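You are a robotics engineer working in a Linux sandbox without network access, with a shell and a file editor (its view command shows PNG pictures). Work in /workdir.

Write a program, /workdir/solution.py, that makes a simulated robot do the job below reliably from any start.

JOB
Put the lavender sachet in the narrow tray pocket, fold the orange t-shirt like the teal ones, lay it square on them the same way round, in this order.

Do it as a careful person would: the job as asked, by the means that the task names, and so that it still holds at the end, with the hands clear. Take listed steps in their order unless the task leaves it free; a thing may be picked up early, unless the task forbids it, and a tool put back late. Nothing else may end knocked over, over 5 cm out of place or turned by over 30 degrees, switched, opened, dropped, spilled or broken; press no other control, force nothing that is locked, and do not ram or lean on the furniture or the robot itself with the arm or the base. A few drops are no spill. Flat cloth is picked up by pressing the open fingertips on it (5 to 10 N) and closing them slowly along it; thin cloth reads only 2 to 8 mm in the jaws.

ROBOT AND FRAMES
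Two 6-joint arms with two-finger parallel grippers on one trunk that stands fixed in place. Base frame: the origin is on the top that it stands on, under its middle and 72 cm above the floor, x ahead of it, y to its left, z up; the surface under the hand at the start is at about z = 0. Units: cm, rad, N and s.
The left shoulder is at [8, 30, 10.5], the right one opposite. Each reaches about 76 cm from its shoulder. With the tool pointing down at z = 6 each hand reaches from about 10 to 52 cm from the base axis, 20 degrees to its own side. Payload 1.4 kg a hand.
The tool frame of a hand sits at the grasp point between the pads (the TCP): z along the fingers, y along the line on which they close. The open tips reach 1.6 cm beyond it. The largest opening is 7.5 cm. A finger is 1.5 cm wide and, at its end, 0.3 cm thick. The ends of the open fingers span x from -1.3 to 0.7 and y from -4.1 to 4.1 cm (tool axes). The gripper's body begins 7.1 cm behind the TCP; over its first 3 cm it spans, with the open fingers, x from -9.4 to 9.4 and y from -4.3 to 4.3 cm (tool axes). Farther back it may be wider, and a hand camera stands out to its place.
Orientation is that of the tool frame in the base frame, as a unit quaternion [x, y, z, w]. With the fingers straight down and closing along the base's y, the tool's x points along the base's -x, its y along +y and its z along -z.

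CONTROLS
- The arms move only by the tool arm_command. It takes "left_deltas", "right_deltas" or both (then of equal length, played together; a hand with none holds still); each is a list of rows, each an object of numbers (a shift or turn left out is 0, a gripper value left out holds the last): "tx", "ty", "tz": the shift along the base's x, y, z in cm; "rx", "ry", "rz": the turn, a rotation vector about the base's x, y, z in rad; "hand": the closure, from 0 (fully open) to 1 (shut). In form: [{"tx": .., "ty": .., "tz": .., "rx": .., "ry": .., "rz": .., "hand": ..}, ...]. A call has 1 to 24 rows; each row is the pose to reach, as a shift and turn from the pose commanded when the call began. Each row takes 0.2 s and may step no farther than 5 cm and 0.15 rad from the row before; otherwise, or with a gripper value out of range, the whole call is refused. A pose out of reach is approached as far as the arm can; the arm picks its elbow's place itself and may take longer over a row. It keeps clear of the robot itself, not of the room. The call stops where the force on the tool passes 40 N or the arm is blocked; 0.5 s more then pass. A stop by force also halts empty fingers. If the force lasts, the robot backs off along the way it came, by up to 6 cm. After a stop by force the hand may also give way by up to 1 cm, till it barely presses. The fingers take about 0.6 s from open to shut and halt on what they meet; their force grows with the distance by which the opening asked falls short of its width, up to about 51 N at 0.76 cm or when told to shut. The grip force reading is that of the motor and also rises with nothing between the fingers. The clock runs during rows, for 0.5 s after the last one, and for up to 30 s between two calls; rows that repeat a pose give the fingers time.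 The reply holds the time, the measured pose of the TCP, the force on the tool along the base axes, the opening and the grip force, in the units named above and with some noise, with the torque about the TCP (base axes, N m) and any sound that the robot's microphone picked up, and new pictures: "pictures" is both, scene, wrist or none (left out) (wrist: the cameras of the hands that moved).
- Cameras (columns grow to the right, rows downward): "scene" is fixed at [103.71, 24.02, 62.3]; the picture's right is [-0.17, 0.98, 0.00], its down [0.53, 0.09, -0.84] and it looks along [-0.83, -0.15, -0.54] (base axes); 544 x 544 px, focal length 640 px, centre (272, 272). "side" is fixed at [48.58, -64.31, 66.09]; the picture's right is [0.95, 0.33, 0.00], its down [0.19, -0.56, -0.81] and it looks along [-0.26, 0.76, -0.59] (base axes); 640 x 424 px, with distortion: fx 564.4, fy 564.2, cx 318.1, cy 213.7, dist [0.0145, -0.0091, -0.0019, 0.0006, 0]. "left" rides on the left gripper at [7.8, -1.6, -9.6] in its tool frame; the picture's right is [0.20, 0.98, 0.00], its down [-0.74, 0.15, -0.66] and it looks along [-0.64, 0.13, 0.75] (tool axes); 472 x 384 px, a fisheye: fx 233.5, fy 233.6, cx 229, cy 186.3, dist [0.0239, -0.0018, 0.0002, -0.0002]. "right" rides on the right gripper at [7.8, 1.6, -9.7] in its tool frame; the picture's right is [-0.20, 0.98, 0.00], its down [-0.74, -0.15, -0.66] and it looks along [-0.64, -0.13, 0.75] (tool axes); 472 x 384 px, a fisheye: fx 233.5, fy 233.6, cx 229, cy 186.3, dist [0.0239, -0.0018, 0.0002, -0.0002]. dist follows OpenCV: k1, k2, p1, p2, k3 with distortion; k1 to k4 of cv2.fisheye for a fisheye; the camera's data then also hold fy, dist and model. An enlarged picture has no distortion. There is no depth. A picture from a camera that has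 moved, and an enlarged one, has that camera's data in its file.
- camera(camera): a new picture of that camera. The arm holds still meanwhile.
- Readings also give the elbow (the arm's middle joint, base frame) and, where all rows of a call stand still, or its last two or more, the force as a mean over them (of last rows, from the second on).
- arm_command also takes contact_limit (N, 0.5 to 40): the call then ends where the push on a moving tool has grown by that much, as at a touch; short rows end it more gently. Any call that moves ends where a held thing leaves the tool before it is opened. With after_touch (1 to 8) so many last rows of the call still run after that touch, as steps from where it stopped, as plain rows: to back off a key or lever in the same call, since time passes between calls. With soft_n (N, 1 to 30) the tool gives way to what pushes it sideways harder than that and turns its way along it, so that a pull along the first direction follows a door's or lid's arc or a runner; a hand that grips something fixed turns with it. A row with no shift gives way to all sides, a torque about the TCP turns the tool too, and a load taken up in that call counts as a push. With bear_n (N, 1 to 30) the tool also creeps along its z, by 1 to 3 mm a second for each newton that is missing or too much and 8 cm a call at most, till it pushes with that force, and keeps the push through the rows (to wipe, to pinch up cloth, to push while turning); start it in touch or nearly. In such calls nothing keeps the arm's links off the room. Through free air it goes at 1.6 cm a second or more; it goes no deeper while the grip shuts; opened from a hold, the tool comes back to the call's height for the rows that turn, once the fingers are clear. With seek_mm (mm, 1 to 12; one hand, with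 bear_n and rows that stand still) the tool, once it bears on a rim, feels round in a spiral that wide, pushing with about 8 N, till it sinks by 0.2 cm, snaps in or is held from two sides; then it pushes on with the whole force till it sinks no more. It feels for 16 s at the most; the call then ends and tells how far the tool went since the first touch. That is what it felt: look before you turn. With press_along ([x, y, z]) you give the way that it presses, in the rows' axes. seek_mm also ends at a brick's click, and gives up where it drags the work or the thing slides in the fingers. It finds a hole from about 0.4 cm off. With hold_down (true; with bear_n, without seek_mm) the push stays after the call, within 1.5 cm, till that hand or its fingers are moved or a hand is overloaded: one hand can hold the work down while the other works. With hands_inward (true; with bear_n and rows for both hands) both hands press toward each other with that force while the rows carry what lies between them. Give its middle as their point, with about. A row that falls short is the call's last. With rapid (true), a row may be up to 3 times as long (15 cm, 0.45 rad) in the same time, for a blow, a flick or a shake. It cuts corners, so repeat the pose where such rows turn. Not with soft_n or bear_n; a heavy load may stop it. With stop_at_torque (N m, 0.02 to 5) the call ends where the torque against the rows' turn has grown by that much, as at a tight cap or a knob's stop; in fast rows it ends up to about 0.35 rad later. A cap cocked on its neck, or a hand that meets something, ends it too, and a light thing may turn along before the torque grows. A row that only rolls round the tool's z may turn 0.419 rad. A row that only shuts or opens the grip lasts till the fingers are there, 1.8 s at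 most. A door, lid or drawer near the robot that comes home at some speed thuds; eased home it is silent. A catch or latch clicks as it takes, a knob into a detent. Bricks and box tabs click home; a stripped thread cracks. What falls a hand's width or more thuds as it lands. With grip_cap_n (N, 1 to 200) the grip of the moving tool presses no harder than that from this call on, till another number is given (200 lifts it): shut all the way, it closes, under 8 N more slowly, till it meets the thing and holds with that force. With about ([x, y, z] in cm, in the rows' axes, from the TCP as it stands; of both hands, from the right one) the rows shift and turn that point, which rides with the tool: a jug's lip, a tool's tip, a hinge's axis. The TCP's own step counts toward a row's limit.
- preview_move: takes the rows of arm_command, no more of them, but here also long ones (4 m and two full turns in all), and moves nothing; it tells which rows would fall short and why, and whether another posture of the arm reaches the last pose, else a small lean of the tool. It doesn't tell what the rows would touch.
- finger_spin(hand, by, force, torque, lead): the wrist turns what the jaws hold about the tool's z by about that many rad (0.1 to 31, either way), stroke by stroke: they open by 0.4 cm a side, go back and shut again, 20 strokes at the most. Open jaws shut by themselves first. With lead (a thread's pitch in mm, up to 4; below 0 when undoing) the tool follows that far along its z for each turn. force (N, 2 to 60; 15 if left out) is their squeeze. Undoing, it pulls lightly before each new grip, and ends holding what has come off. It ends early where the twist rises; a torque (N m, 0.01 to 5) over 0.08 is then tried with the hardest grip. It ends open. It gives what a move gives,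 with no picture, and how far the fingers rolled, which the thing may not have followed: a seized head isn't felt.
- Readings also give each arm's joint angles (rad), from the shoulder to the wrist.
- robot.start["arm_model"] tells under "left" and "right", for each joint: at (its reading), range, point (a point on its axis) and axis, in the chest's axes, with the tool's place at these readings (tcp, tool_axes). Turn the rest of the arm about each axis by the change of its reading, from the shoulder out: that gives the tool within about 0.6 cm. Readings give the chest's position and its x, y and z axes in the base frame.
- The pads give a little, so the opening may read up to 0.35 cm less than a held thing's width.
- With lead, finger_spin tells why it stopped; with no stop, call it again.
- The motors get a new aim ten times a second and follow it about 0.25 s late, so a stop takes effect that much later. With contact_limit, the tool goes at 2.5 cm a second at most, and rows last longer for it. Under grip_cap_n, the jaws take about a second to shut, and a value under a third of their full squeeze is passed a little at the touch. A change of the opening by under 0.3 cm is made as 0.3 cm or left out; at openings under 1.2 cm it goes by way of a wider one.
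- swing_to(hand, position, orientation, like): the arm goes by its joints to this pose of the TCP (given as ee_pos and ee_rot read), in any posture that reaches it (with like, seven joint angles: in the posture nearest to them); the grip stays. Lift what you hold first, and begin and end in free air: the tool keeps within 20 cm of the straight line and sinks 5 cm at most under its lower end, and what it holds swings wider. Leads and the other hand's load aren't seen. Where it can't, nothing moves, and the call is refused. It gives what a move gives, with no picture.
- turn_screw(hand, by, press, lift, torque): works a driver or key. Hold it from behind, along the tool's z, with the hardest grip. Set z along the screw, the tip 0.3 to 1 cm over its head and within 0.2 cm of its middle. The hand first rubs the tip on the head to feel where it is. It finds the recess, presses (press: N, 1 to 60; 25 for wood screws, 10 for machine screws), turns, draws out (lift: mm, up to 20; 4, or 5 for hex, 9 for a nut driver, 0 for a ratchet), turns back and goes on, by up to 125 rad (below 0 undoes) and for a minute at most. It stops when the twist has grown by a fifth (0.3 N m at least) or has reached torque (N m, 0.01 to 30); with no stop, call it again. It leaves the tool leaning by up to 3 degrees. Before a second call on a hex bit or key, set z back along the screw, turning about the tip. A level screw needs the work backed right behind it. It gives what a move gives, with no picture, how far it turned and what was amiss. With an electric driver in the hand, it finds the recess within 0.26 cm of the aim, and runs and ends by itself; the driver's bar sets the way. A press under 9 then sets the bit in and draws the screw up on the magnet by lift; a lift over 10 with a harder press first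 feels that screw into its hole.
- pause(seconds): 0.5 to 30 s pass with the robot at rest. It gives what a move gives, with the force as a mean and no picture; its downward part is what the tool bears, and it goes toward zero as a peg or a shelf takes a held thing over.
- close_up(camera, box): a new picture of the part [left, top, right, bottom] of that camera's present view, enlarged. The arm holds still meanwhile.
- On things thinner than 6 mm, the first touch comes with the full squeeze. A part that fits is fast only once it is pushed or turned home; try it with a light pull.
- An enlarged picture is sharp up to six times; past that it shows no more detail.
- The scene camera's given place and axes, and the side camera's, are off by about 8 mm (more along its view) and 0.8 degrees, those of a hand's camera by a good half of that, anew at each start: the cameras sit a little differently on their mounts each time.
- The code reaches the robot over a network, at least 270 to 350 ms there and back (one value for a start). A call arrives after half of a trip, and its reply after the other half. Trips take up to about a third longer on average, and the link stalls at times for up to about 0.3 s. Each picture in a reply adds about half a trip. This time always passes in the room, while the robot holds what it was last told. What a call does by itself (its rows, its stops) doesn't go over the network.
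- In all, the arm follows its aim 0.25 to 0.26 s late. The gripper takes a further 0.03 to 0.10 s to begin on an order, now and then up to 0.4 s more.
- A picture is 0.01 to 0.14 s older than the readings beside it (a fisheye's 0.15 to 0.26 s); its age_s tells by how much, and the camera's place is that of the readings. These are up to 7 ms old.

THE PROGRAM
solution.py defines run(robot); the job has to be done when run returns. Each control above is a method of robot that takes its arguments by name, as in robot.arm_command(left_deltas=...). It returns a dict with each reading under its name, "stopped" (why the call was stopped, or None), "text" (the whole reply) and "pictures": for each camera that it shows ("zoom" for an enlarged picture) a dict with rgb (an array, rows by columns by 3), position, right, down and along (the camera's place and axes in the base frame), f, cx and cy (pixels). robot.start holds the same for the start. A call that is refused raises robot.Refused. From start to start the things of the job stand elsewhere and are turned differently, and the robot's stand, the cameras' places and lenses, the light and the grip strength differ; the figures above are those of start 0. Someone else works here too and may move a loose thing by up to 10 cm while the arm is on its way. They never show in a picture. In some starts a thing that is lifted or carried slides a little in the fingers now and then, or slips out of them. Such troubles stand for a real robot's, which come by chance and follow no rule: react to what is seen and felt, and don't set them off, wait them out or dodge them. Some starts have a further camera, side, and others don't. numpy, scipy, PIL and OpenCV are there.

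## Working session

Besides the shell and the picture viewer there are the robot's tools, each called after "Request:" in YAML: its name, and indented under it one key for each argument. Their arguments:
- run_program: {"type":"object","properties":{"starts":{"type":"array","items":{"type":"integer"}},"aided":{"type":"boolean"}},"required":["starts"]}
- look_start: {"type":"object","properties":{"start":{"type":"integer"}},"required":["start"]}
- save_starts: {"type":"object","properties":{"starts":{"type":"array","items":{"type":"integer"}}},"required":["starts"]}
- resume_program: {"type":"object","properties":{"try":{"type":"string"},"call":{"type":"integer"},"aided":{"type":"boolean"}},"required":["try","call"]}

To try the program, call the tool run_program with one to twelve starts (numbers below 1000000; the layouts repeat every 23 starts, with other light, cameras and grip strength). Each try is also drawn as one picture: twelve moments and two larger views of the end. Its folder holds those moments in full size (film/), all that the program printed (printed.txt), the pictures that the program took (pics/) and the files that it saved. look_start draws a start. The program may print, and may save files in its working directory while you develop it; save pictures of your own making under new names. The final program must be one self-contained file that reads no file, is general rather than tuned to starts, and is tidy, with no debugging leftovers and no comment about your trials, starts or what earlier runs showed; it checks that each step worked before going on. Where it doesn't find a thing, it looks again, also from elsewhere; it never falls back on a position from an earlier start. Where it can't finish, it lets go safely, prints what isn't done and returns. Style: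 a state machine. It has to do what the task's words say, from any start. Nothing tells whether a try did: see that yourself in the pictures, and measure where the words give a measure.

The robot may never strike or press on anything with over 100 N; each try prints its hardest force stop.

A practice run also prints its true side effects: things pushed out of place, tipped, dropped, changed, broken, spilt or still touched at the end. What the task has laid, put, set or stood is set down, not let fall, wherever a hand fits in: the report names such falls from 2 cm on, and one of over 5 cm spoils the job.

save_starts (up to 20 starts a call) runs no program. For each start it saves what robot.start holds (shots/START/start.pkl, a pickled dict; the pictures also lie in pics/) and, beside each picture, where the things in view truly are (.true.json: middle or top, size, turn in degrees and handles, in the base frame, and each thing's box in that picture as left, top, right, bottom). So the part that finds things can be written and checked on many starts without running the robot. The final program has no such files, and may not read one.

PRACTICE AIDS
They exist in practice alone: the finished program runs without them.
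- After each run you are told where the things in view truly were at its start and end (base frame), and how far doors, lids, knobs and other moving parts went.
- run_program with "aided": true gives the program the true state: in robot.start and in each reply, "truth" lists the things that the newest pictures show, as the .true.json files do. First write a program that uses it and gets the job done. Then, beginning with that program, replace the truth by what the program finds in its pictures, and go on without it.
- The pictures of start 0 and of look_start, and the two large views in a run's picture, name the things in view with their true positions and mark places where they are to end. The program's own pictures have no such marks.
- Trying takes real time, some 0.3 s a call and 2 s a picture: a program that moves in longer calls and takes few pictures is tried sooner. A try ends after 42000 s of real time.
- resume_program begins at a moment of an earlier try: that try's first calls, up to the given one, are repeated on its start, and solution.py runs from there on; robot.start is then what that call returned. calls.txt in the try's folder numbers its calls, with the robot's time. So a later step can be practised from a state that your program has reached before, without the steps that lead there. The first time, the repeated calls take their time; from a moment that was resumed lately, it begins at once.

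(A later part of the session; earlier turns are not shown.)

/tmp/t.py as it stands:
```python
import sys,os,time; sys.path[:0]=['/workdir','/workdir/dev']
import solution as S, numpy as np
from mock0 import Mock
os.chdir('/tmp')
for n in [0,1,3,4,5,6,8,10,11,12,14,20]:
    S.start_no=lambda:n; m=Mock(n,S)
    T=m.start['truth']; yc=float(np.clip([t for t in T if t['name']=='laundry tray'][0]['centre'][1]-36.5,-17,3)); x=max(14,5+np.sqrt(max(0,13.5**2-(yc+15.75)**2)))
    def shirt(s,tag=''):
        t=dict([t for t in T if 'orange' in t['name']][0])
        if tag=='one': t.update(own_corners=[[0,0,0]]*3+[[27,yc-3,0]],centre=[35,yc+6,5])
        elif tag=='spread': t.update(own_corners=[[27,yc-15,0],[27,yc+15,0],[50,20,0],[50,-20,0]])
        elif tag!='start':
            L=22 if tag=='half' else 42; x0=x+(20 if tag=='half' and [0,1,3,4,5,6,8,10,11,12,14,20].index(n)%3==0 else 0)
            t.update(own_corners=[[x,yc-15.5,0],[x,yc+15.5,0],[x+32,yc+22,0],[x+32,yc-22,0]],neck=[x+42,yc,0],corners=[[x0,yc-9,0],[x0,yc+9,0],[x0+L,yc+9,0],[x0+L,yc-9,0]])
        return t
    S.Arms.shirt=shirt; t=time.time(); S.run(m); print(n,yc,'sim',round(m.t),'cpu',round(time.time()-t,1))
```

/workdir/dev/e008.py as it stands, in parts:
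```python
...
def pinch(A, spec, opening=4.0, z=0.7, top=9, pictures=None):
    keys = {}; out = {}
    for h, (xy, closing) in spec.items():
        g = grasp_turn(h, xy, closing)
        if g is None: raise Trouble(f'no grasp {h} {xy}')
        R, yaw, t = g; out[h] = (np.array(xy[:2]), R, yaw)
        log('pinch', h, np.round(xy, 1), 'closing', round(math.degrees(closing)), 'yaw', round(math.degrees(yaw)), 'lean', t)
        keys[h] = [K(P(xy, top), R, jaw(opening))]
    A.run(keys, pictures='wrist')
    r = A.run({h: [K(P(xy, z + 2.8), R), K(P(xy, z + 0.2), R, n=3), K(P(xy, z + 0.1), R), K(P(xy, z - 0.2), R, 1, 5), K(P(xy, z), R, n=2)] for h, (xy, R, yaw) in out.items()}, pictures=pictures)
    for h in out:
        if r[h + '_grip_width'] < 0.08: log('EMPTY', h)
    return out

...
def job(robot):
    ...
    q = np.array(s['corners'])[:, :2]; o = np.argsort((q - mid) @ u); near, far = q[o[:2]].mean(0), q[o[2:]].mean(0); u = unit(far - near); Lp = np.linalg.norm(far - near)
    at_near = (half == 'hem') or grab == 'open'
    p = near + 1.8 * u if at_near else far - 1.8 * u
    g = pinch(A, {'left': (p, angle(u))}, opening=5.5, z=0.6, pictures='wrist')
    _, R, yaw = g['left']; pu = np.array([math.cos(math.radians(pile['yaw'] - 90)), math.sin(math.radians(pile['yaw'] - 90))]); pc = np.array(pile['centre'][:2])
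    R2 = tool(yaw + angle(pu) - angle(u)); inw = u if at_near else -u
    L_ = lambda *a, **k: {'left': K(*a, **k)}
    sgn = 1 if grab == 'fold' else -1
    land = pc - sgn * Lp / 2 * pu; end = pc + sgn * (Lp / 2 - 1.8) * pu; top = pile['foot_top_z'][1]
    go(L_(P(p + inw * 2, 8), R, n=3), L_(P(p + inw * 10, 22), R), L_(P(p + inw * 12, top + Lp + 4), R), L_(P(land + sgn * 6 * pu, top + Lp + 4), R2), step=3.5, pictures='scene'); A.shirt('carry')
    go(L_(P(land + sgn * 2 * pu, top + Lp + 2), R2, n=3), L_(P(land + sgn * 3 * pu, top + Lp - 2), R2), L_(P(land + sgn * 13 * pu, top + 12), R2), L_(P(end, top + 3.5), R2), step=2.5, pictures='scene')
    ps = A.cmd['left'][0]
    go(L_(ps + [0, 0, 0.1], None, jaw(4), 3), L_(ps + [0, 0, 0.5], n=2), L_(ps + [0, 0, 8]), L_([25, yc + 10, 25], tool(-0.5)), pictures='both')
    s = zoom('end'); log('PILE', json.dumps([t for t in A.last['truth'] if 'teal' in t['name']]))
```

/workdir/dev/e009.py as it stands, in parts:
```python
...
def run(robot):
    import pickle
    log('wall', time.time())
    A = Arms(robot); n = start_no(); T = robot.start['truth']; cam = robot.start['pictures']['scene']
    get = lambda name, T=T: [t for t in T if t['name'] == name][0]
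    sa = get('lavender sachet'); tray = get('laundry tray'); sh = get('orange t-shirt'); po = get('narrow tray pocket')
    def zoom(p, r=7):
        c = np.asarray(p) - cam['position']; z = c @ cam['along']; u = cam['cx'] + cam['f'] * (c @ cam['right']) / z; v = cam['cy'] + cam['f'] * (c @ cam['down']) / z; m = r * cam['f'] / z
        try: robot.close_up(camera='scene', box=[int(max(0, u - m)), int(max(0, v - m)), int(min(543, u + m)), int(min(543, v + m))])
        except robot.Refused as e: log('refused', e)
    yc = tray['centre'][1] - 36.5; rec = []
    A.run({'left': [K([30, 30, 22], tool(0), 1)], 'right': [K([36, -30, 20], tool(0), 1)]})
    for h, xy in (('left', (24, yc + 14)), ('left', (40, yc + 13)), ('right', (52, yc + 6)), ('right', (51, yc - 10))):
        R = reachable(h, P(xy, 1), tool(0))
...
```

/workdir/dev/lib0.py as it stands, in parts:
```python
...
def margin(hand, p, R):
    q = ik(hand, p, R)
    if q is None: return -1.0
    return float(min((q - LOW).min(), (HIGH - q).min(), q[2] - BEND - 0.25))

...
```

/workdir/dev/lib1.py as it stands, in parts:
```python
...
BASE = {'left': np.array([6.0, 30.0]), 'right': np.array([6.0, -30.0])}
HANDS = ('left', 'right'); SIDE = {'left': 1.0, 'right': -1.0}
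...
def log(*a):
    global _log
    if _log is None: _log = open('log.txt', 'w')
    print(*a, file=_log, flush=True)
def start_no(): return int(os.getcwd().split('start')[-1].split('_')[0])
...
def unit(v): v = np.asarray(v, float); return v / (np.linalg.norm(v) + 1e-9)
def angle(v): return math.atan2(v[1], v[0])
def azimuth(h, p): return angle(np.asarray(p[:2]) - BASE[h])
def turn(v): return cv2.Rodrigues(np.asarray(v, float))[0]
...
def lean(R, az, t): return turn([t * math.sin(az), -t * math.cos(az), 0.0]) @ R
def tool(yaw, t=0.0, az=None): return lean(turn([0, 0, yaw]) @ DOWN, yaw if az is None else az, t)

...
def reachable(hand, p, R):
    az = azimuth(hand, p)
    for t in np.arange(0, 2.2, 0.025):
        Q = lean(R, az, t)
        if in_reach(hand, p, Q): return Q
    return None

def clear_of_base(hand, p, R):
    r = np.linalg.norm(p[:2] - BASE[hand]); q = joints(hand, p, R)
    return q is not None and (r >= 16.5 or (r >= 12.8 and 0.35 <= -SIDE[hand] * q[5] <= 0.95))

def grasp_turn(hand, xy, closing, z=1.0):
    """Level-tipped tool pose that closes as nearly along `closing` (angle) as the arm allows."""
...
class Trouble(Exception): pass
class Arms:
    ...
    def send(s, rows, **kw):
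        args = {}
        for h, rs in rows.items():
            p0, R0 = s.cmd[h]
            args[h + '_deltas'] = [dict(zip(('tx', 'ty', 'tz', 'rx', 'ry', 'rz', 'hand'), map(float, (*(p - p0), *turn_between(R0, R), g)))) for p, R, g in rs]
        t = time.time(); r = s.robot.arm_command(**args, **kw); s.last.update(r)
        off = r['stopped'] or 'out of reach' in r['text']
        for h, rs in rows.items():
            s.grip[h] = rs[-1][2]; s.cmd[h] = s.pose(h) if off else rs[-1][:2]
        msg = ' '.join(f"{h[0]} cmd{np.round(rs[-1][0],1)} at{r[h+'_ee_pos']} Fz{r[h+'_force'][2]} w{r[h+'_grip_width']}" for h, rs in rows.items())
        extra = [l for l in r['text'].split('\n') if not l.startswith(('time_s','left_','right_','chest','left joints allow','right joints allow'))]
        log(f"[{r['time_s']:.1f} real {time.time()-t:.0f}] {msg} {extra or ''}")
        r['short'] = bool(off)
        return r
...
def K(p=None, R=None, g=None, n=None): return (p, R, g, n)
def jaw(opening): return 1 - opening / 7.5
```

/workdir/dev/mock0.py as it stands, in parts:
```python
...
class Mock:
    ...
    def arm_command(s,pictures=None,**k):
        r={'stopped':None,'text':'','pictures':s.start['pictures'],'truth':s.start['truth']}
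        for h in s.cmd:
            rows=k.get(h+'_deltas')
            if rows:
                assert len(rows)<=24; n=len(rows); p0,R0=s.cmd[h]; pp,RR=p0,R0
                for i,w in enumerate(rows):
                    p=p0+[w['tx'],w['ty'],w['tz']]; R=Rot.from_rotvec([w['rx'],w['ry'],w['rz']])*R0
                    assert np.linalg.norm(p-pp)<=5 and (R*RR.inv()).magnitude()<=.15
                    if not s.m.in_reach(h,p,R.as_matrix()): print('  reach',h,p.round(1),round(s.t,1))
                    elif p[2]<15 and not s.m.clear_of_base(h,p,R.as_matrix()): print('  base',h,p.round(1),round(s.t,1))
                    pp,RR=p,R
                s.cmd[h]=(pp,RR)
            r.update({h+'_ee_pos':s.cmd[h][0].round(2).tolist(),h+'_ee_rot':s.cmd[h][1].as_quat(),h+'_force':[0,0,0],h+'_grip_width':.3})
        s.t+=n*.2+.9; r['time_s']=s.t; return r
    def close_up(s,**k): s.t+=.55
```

View /tmp/m.png

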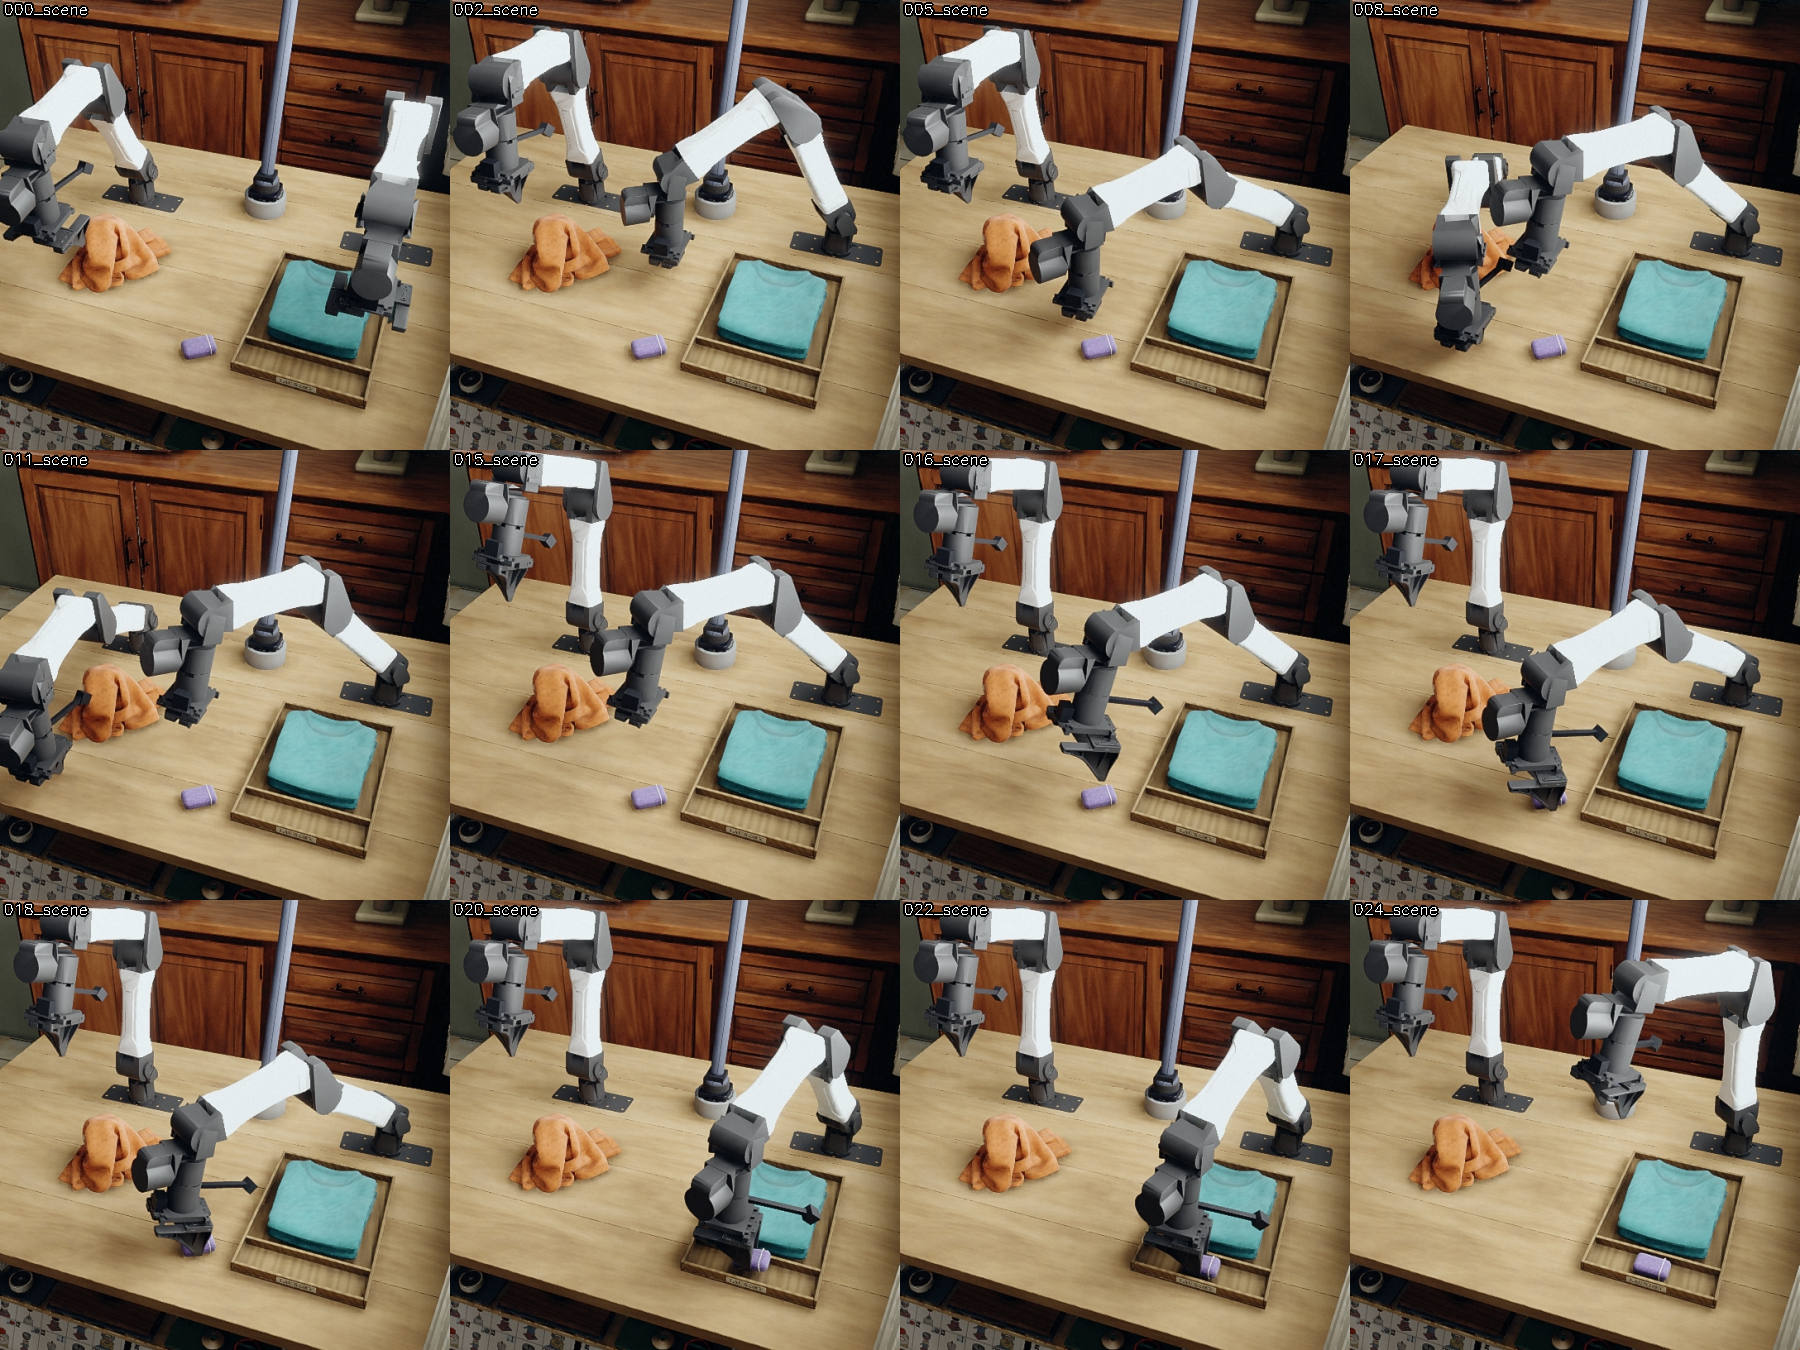

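View /tmp/m2.png

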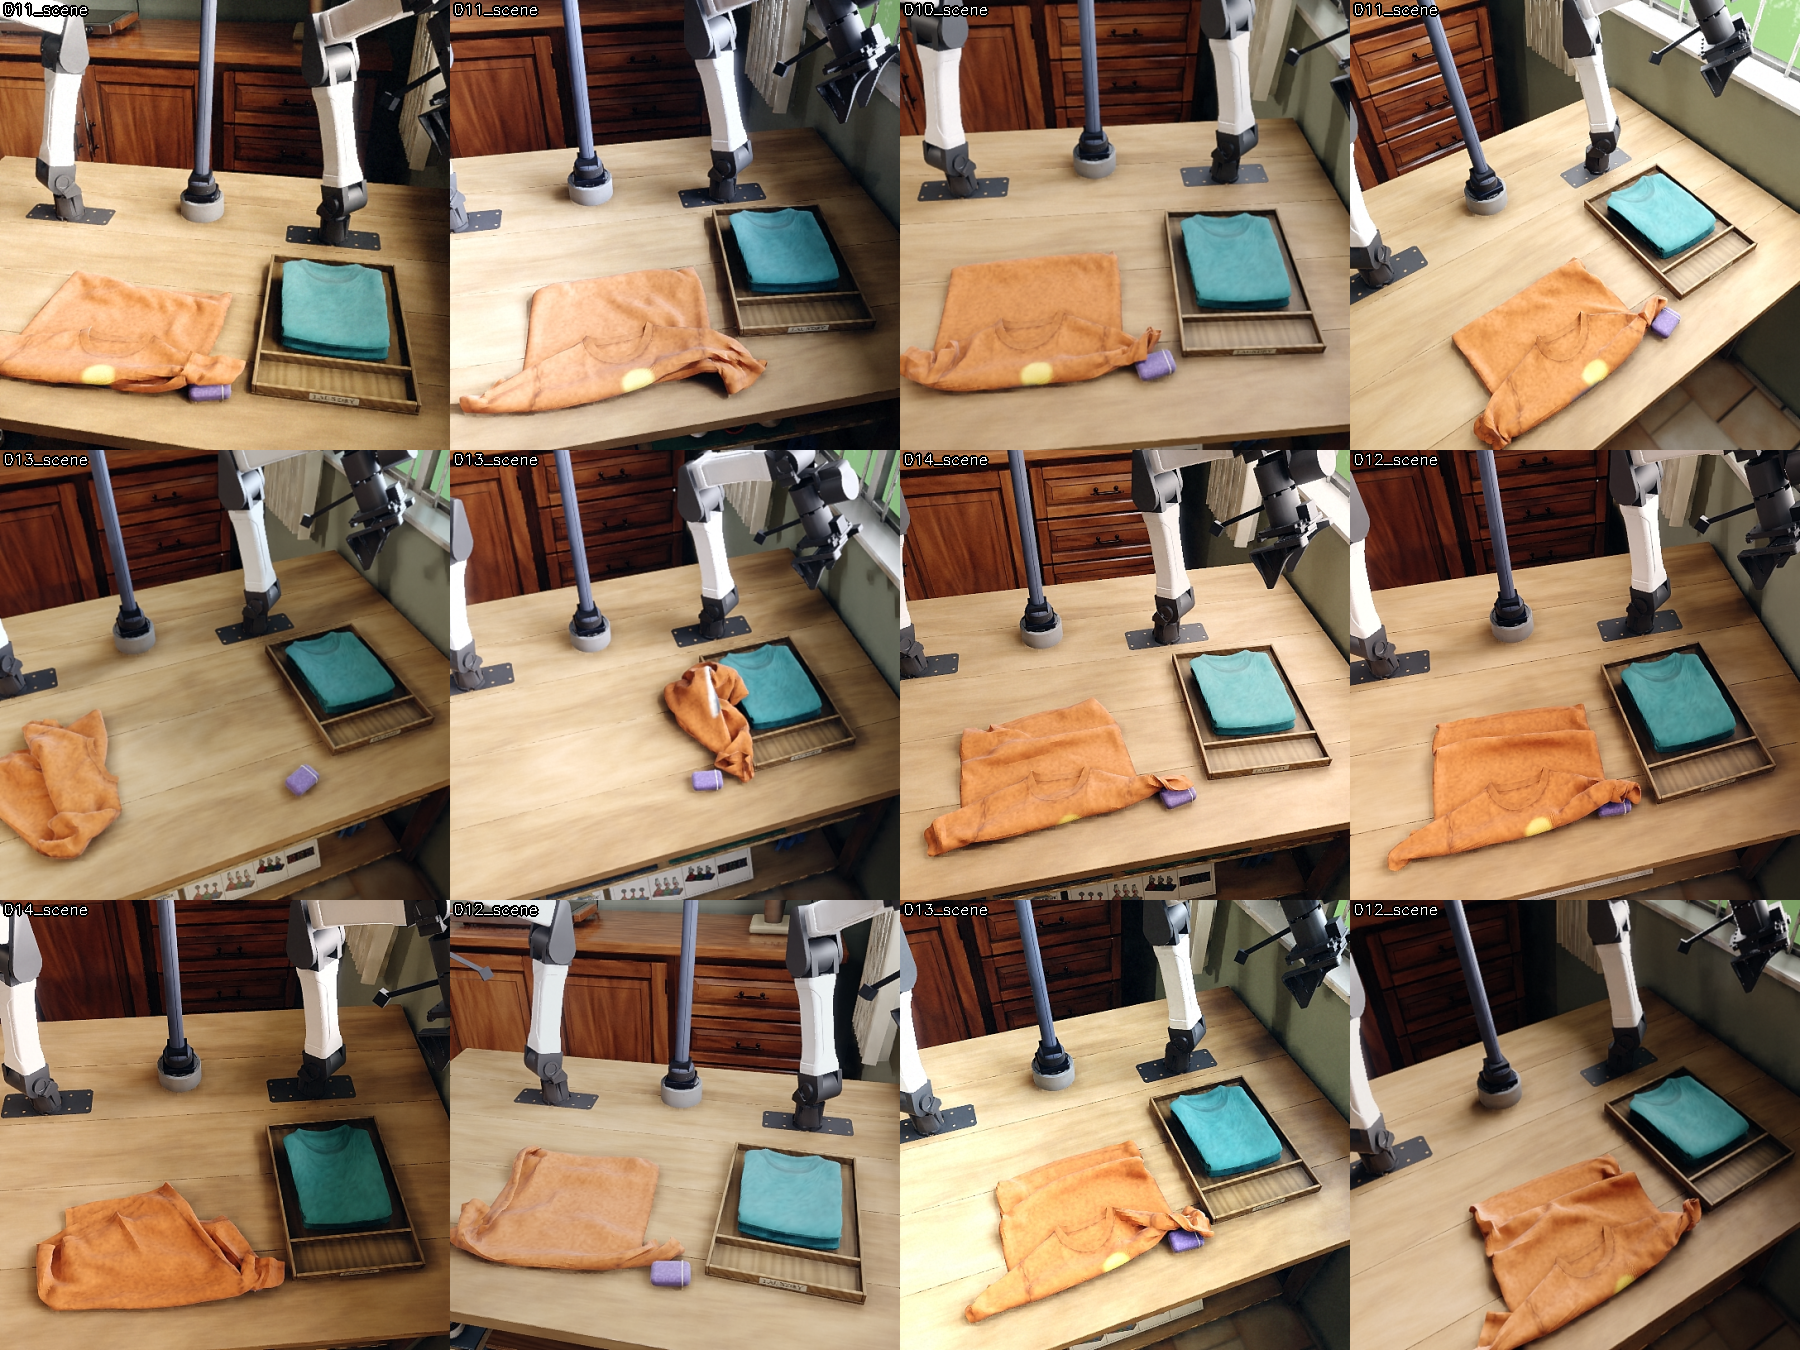

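```bash
cd /workdir
cat > dev/e010.py <<'E'
def P(xy, z): return np.array([xy[0], xy[1], z], float)
def heading(a): return np.array([math.cos(a), math.sin(a)])

def pinch(A, spec, opening=4.0, z=0.7, top=9, pictures=None, tip=0.0):
    """spec: hand -> (middle of the open jaws, closing angle, shift while closing)"""
    keys = {}; out = {}
    for h, (xy, closing, shift) in spec.items():
        g = grasp_turn(h, xy, closing)
        if g is None: raise Trouble(f'no grasp {h} {xy}')
        R, yaw, t = g
        if tip: R = reachable(h, P(xy, z), lean(R, closing, tip))
        out[h] = (np.array(xy[:2]) + shift, R, yaw)
        log('pinch', h, np.round(xy, 1), 'closing', round(math.degrees(closing)), 'yaw', round(math.degrees(yaw)), 'lean', t, 'shift', np.round(shift, 1))
        keys[h] = [K(P(xy, top), R, jaw(opening))]
    A.run(keys, pictures='wrist')
    for attempt in range(2):
        ks = {h: [K(P(spec[h][0], z + 2.8), R, jaw(opening)), K(P(spec[h][0], z + 0.2), R, n=3), K(P(spec[h][0], z + 0.1), R), K(P(xy, z - 0.2 - 0.4 * attempt), R, 1, 5), K(P(xy, z), R, n=2)] for h, (xy, R, yaw) in out.items()
              if attempt == 0 or A.last[h + '_grip_width'] < 0.08}
        if not ks: break
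        if attempt:
            log('EMPTY', list(ks))
            for h in ks: ks[h].insert(0, K(P(spec[h][0], z + 3), None, jaw(opening), 4))
        A.run(ks, pictures=pictures)
    return out

def run(robot):
    try: job(robot)
    except Trouble as e: log('TROUBLE', e); print('trouble', e)

def job(robot):
    A = Arms(robot); n = start_no()
    order = [0, 1, 3, 4, 5, 6, 8, 10, 11, 12, 14, 20]; v = order.index(n)
    half, grab = (('hem', 'fold'), ('collar', 'fold'), ('collar', 'open'), ('collar', 'side'))[v % 4]
    sides = ('hemfirst', 'sleevesfirst', 'twohand')[v % 3]; anchored = (v // 2) % 2; f = 9.5
    log('variant', half, grab, sides, 'anchored', anchored)
    T = robot.start['truth']; get = lambda name, T=T: [t for t in T if t['name'] == name][0]
    tray = get('laundry tray'); po = get('narrow tray pocket')
    pile = max((t for t in T if 'teal' in t['name']), key=lambda t: t['centre'][2])
    yc = float(np.clip(tray['centre'][1] - 12 - 23.5, -17, 3)); Z = np.zeros(2)
    def both(x, w, z, R=None, **k): return {h: K([x, yc + SIDE[h] * w / 2, z], tool(azimuth(h, [x, yc + SIDE[h] * w / 2])) if R is None else R[h], **k) for h in HANDS}
    def go(*ks, **kw):
        r = A.run({h: [k[h] for k in ks] for h in ks[0]}, **kw)
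        if r['stopped']: raise Trouble(r['stopped'])
        return r
    L_ = lambda *a, **k: {'left': K(*a, **k)}
    def zoom(tag):
        s = A.shirt(tag); p = A.last['pictures']['scene']
        c = np.array(s['corners'] + s['own_corners']) - p['position']; zz = c @ p['along']
        u = p['cx'] + p['f'] * (c @ p['right']) / zz; w = p['cy'] + p['f'] * (c @ p['down']) / zz
        robot.close_up(camera='scene', box=[int(max(0, u.min() - 35)), int(max(0, w.min() - 35)), int(min(543, u.max() + 35)), int(min(543, w.max() + 35))])
        return s
    def park(h): p = [27, yc + SIDE[h] * 21, 22]; return K(p, tool(azimuth(h, p) * 0.3))
    def let_go(hands, tag, on=None, parked=True):
        ps = {h: A.cmd[h][0] for h in hands}; on = {h: P(on[h] if on else Z, 0) for h in hands}
        ks = [{h: K(ps[h] + 0.8 * on[h] + [0, 0, 0.1], None, jaw(2.8), 2) for h in hands}, {h: K(ps[h] + 1.2 * on[h] + [0, 0, 0.4], None, None, 2) for h in hands}, {h: K(ps[h] + 2 * on[h] + [0, 0, 7], None, None, 2) for h in hands}]
        if parked: ks.append({h: park(h) for h in hands})
        go(*ks, pictures='both' if parked else None)
        return zoom(tag) if parked else A.shirt(tag)
    # sachet
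    sa = get('lavender sachet'); xy = sa['centre'][:2]
    go(L_(P(xy, 10), tool(math.radians(sa['yaw']) - math.pi), 0), pictures='both')
    sa = get('lavender sachet', A.last['truth']); xy = sa['centre'][:2]
    go(L_(P(xy, 7), tool(math.radians(sa['yaw']) - math.pi)), L_(P(xy, 2.4), n=3), L_(n=1)); go(L_(g=1), grip_cap_n=12)
    R2 = tool(math.radians(po['yaw']) - math.pi)
    go(L_(P(xy, 8)), L_(P(po['top'], 7.5), R2), L_(P(po['top'], 6), n=2), L_(P(po['top'], 2.9), n=4), L_(n=1))
    go(L_(g=jaw(4.9)), L_(P(po['top'], 10), n=3), {'left': park('left')}, grip_cap_n=200, pictures='scene')
    # sleeves
    s = A.shirt('start'); c = np.array(s['centre']); oc = np.array(s['own_corners'])
    d = unit(c[:2] - oc[2, :2])
    g = pinch(A, {'left': (oc[2, :2] + 1.6 * d, angle(d) + (math.pi / 2 if v % 2 else 0), Z)}, top=13)
    go(L_(P(g['left'][0], 6), n=2), L_([32, yc + 10, 18], tool(-0.6)), L_([33, yc + 15, 30], tool(-0.5)), pictures='scene')
    s = zoom('one'); c = np.array(s['centre']); oc = np.array(s['own_corners']); d = unit(c[:2] - oc[3, :2])
    g = pinch(A, {'right': (oc[3, :2] + 1.5 * d, angle(d) + (math.pi / 2 if v % 2 else 0), Z)})
    go({'left': K(n=2), 'right': K(P(g['right'][0], 6))}, both(28, 34, 32), both(24, 42, 40), pictures='scene'); A.shirt('hang')
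    go(both(30, 42, 29), both(43, 42, 14), both(56, 42, 3.5))
    s = let_go(HANDS, 'spread')
    # hem
    oc = np.array(s['own_corners']); hem = {'left': oc[1, :2], 'right': oc[0, :2]}
    a = unit(hem['left'] - hem['right']); u = np.array([a[1], -a[0]])
    g = pinch(A, {h: (hem[h] + 1.3 * u - SIDE[h] * 1.3 * a, angle(a) - SIDE[h] * 0.4, Z) for h in HANDS})
    w = 28.0; xh = max(15.5, 6 + math.sqrt(max(0, 13.5 ** 2 - (yc - w / 2 + 30) ** 2)))
    Rend = {h: grasp_turn(h, [xh, yc + SIDE[h] * w / 2], math.pi / 2 - SIDE[h] * 0.2, 3)[0] for h in HANDS}
    go({h: K(P(g[h][0] + 2 * u, 7), n=2) for h in HANDS}, both(42, w, 30), both(56, w, 50), both(58, w, 50, n=2), pictures='scene'); A.shirt('hemhang')
    go(both(xh + 38, w, 41), both(xh + 18, w, 19), both(xh + 6, w, 7, Rend), both(xh, w, 3.0, Rend))
    def flap(spec, ends, endz=3.0):
        ks = []
        for k in range(1, 7):
            t = k * math.pi / 6
            ks.append({h: K(P(spec[h] + (ends[h] - spec[h]) * (1 - math.cos(t)) / 2, 1.8 + (endz - 1.8) * k / 6 + 0.36 * np.linalg.norm(ends[h] - spec[h]) * math.sin(t))) for h in spec})
        go(*ks, step=3.0)
        return {h: unit(ends[h] - spec[h]) for h in spec}
    if sides == 'hemfirst':
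        A.shirt('laid'); st = {h: A.cmd[h][0][:2] for h in HANDS}; dd = w / 2 - f
        on = flap(st, {h: st[h] - [0, SIDE[h] * (2 * dd - 1)] for h in HANDS})
        s = let_go(HANDS, 'hemfold', on); mid = np.array([xh, yc]); u = unit(np.array(s['neck'][:2]) - mid); a = np.array([-u[1], u[0]])
    else:
        s = let_go(HANDS, 'flat'); oc = np.array(s['own_corners']); mid = (oc[0, :2] + oc[1, :2]) / 2
        u = unit(np.array(s['neck'][:2]) - mid); a = np.array([-u[1], u[0]])
    def edge_grasp(p, sg):
        inw = -sg * a
        return (p + 0.6 * inw, angle(inw), 2.0 * inw) if anchored else (p + 1.2 * inw, angle(inw), Z)
    def mirrored(p, sg): return p - 2 * ((p - mid) @ a - sg * f) * a
    def held(p, sg): return p - sg * a * (2.6 if anchored else 2.2)
    oc = np.array(s['own_corners']); tip = {'left': oc[2, :2] - 1.0 * u, 'right': oc[3, :2] - 1.0 * u}; hem = {'left': oc[1, :2] + 1.5 * u, 'right': oc[0, :2] + 1.5 * u}
    if sides == 'twohand':
        for h, o in (HANDS, HANDS[::-1]):
            sg = SIDE[h]; oc = np.array(s['own_corners']); pts = {h: oc[2 if sg > 0 else 3, :2] - 1.0 * u, o: oc[1 if sg > 0 else 0, :2] + 1.5 * u}
            g = pinch(A, {k: edge_grasp(p, sg) for k, p in pts.items()})
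            on = flap({k: g[k][0] for k in pts}, {k: mirrored(held(pts[k], sg), sg) for k in pts}, 3.2)
            s = let_go(HANDS, 'side' + h, on)
    else:
        todo = [h for h in HANDS if SIDE[h] * ((tip[h] - mid) @ a) > f + 3]
        if todo:
            g = pinch(A, {h: edge_grasp(tip[h], SIDE[h]) for h in todo})
            for h in todo:
                on = flap({h: g[h][0]}, {h: mirrored(held(tip[h], SIDE[h]), SIDE[h])}, 3.3)
                s = let_go([h], 'sleeve' + h, on)
        if sides == 'sleevesfirst':
            oc = np.array(s['own_corners']); hem = {'left': oc[1, :2] + 1.5 * u, 'right': oc[0, :2] + 1.5 * u}
            todo = [h for h in HANDS if SIDE[h] * ((hem[h] - mid) @ a) > f + 1]
            if todo:
                g = pinch(A, {h: edge_grasp(hem[h], SIDE[h]) for h in todo})
                on = flap({h: g[h][0] for h in todo}, {h: mid + 1.5 * u + SIDE[h] * 6.8 * a for h in todo})
                s = let_go(todo, 'hemfold', on)
    # half fold
    q = np.array(s['corners'])[:, :2]; al = (q - mid) @ u; lo = np.sort(al)[:2].mean(); hi = (np.array(s['neck'][:2]) - mid) @ u
    L = max(hi, np.sort(al)[2:].mean()) - lo; log('strip', lo, hi, L, np.round(al, 1), np.round((q - mid) @ a, 1))
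    if half == 'hem': a0, a1 = lo + 1.6, lo + L - 2.2
    else: a0, a1 = lo + L - 3.5, lo + 3.5
    g = pinch(A, {h: (mid + a0 * u + SIDE[h] * (f - 1.3) * a, angle(-SIDE[h] * a), Z) for h in HANDS}, opening=4.5, tip=0.15)
    st = {h: g[h][0] for h in HANDS}; en = {h: st[h] + (a1 - a0) * u for h in HANDS}; ks = []
    for k in range(1, 9):
        t = k * math.pi / 8
        ks.append({h: K(P(st[h] + (en[h] - st[h]) * (1 - math.cos(t)) / 2, 1.8 + 2.5 * k / 8 + 0.38 * abs(a1 - a0) * math.sin(t)), lean(tool(angle(u) - (SIDE[h] * 0.2 if half == 'collar' else 0.0)), angle(-SIDE[h] * a), 0.2) if k > 1 else None) for h in HANDS})
    go(*ks, step=3.5)
    s = let_go(HANDS, 'half')
    # transfer
    q = np.array(s['corners'])[:, :2]; o = np.argsort((q - mid) @ u); near, far = q[o[:2]].mean(0), q[o[2:]].mean(0); u = unit(far - near); Lp = np.linalg.norm(far - near); a = np.array([-u[1], u[0]])
    pu = heading(math.radians(pile['yaw'] - 90)); pa = np.array([-pu[1], pu[0]]); pc = np.array(pile['centre'][:2]); top = pile['foot_top_z'][1]; spin = turn([0, 0, angle(pu) - angle(u)])
    if grab == 'side':
        o = np.argsort((q - mid) @ a); p = q[o[2:]].mean(0); W = np.linalg.norm(p - q[o[:2]].mean(0)); t = 0.8
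        R = tool(angle(u), t, angle(-a)); yt = R[:, 1] * np.sign(-R[2, 1]); low = 1.6 * R[:, 2] + 2.75 * yt
        at = lambda d, z: P(p - d * a, z) - low
        go(L_(at(-2.5, 8), R, jaw(5.5)), pictures='wrist')
        grip = at(2.5, -0.3) + 2.4 * yt
        go(L_(at(-2.5, 2)), L_(at(-2.0, -0.4), n=3), L_(at(2.5, -0.5), n=4), L_(grip, None, 1, 5), L_(grip + [0, 0, 0.2], n=2), pictures='both')
        R2 = spin @ R; p = grip[:2]; inw = -a; way = pa; Lp = W; end = pc + (W / 2 - 1.5) * pa
    else:
        at_near = (half == 'hem') or grab == 'open'
        p = near + 1.5 * u if at_near else far - 1.5 * u; inw = u if at_near else -u
        g = pinch(A, {'left': (p, angle(inw), Z)}, opening=5.5, z=0.6, pictures='both', tip=0.2 if at_near else 0.0)
        R = g['left'][1]; R2 = spin @ tool(g['left'][2]); way = pu if grab == 'fold' else -pu; end = pc + (Lp / 2 - 2.0) * way
    land = pc - Lp / 2 * way
    def wp(d, z, **k):
        while reachable('left', P(land + (d - 0.5) * way, z + 0.5), R2) is None or np.linalg.norm(land + d * way - BASE['left']) < 12 + 0.25 * z: d += 0.5 if d < 11 else -100
        return L_(P(land + d * way, z), R2, **k)
    go(L_(P(p + inw * 2, 8), R, n=3), L_(P(p + inw * 9, 21), R), L_(P(p + inw * 11, top + Lp + 3), R), wp(4, top + Lp + 3), step=3.5, pictures='scene'); A.shirt('carry')
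    go(wp(1, top + Lp + 1, n=3), wp(2, top + Lp - 2), wp(10.5, top + 13), L_(P(end, top + 3.5), R2), step=2.5, pictures='scene')
    ps = A.cmd['left'][0]; back = -A.cmd['left'][1][:, 2]
    go(L_(ps + [0, 0, 0.3], None, jaw(3.5), 3), L_(ps + 0.7 * back, n=2), L_(ps + 8 * back), L_([27, yc + 10, 25], tool(-0.5)), pictures='both')
    s = zoom('end'); log('PILE', json.dumps([t for t in A.last['truth'] if 'teal' in t['name']]))
E
cat dev/lib1.py dev/e010.py > solution.py
python3 - <<'E'
s=open('/tmp/t.py').read().replace('%3==0','%4==0').replace('-36.5','-35.5').replace("x=max(14,5+","x=max(14.5,5+")
open('/tmp/t.py','w').write(s)
s=open('/workdir/dev/mock0.py').read().replace("elif p[2]<15 and not s.m.clear_of_base(h,p,R.as_matrix())","elif p[2]<15 and not s.m.clear_of_base(h,p,R.as_matrix()) and (p[2]<7 or np.linalg.norm(p[:2]-s.m.BASE[h])<13.7)")
open('/workdir/dev/mock0.py','w').write(s)
E
python3 /tmp/t.py
```

```text
0 -5.5 sim 114 cpu 0.2
1 0.29999999999999716 sim 122 cpu 0.3
3 -5.199999999999999 sim 118 cpu 0.3
4 -5.100000000000001 sim 113 cpu 0.2
  base right [ 20.7 -23.3   5. ] 48.9
5 -9.3 sim 124 cpu 0.3
6 -5.300000000000001 sim 117 cpu 0.3
8 -5.399999999999999 sim 117 cpu 0.3
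  base right [ 21.2 -24.3   5. ] 48.1
10 -10.3 sim 121 cpu 0.3
11 -5.800000000000001 sim 118 cpu 0.3
12 3.0 sim 116 cpu 0.3
14 0.20000000000000284 sim 126 cpu 0.3
20 3.0 sim 123 cpu 0.3
```

```bash
cd /workdir && python3 - <<'E'
s=open('dev/e010.py').read()
s=s.replace("""1.8 + (endz - 1.8) * k / 6 + 0.36 * np.linalg.norm(ends[h] - spec[h]) * math.sin(t))) for h in spec})""",
"""1.8 + (endz - 1.8) * k / 6 + 0.36 * np.linalg.norm(ends[h] - spec[h]) * math.sin(t)), lean(A.cmd[h][1], angle(spec[h] - ends[h]), back * k / 6)) for h in spec})""")
s=s.replace("def flap(spec, ends, endz=3.0):","def flap(spec, ends, endz=3.0, back=0.3):")
s=s.replace("""        on = flap(st, {h: st[h] - [0, SIDE[h] * (2 * dd - 1)] for h in HANDS})
        s = let_go(HANDS, 'hemfold', on); mid""","""        for h in HANDS:
            on = flap({h: st[h]}, {h: st[h] - [0, SIDE[h] * (2 * dd - 0.5)]}, back=0.15)
            s = let_go([h], 'hemfold' + h, on)
        mid""")
s=s.replace("""                on = flap({h: g[h][0] for h in todo}, {h: mid + 1.5 * u + SIDE[h] * 6.8 * a for h in todo})
                s = let_go(todo, 'hemfold', on)""","""                for h in todo:
                    on = flap({h: g[h][0]}, {h: mirrored(held(hem[h], SIDE[h]), SIDE[h])}, back=0.15)
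                    s = let_go([h], 'hemfold' + h, on)""")
open('dev/e010.py','w').write(s)
E
cat dev/lib1.py dev/e010.py > solution.py; python3 /tmp/t.py
```

```text
0 -5.5 sim 120 cpu 0.3
1 0.29999999999999716 sim 127 cpu 0.3
3 -5.199999999999999 sim 118 cpu 0.3
4 -5.100000000000001 sim 120 cpu 0.2
  base right [ 20.7 -23.3   5. ] 48.9
5 -9.3 sim 129 cpu 0.3
6 -5.300000000000001 sim 117 cpu 0.3
8 -5.399999999999999 sim 123 cpu 0.2
  base right [ 21.2 -24.3   5. ] 48.1
10 -10.3 sim 127 cpu 0.3
11 -5.800000000000001 sim 118 cpu 0.3
12 3.0 sim 122 cpu 0.3
14 0.20000000000000284 sim 132 cpu 0.2
20 3.0 sim 123 cpu 0.2
```

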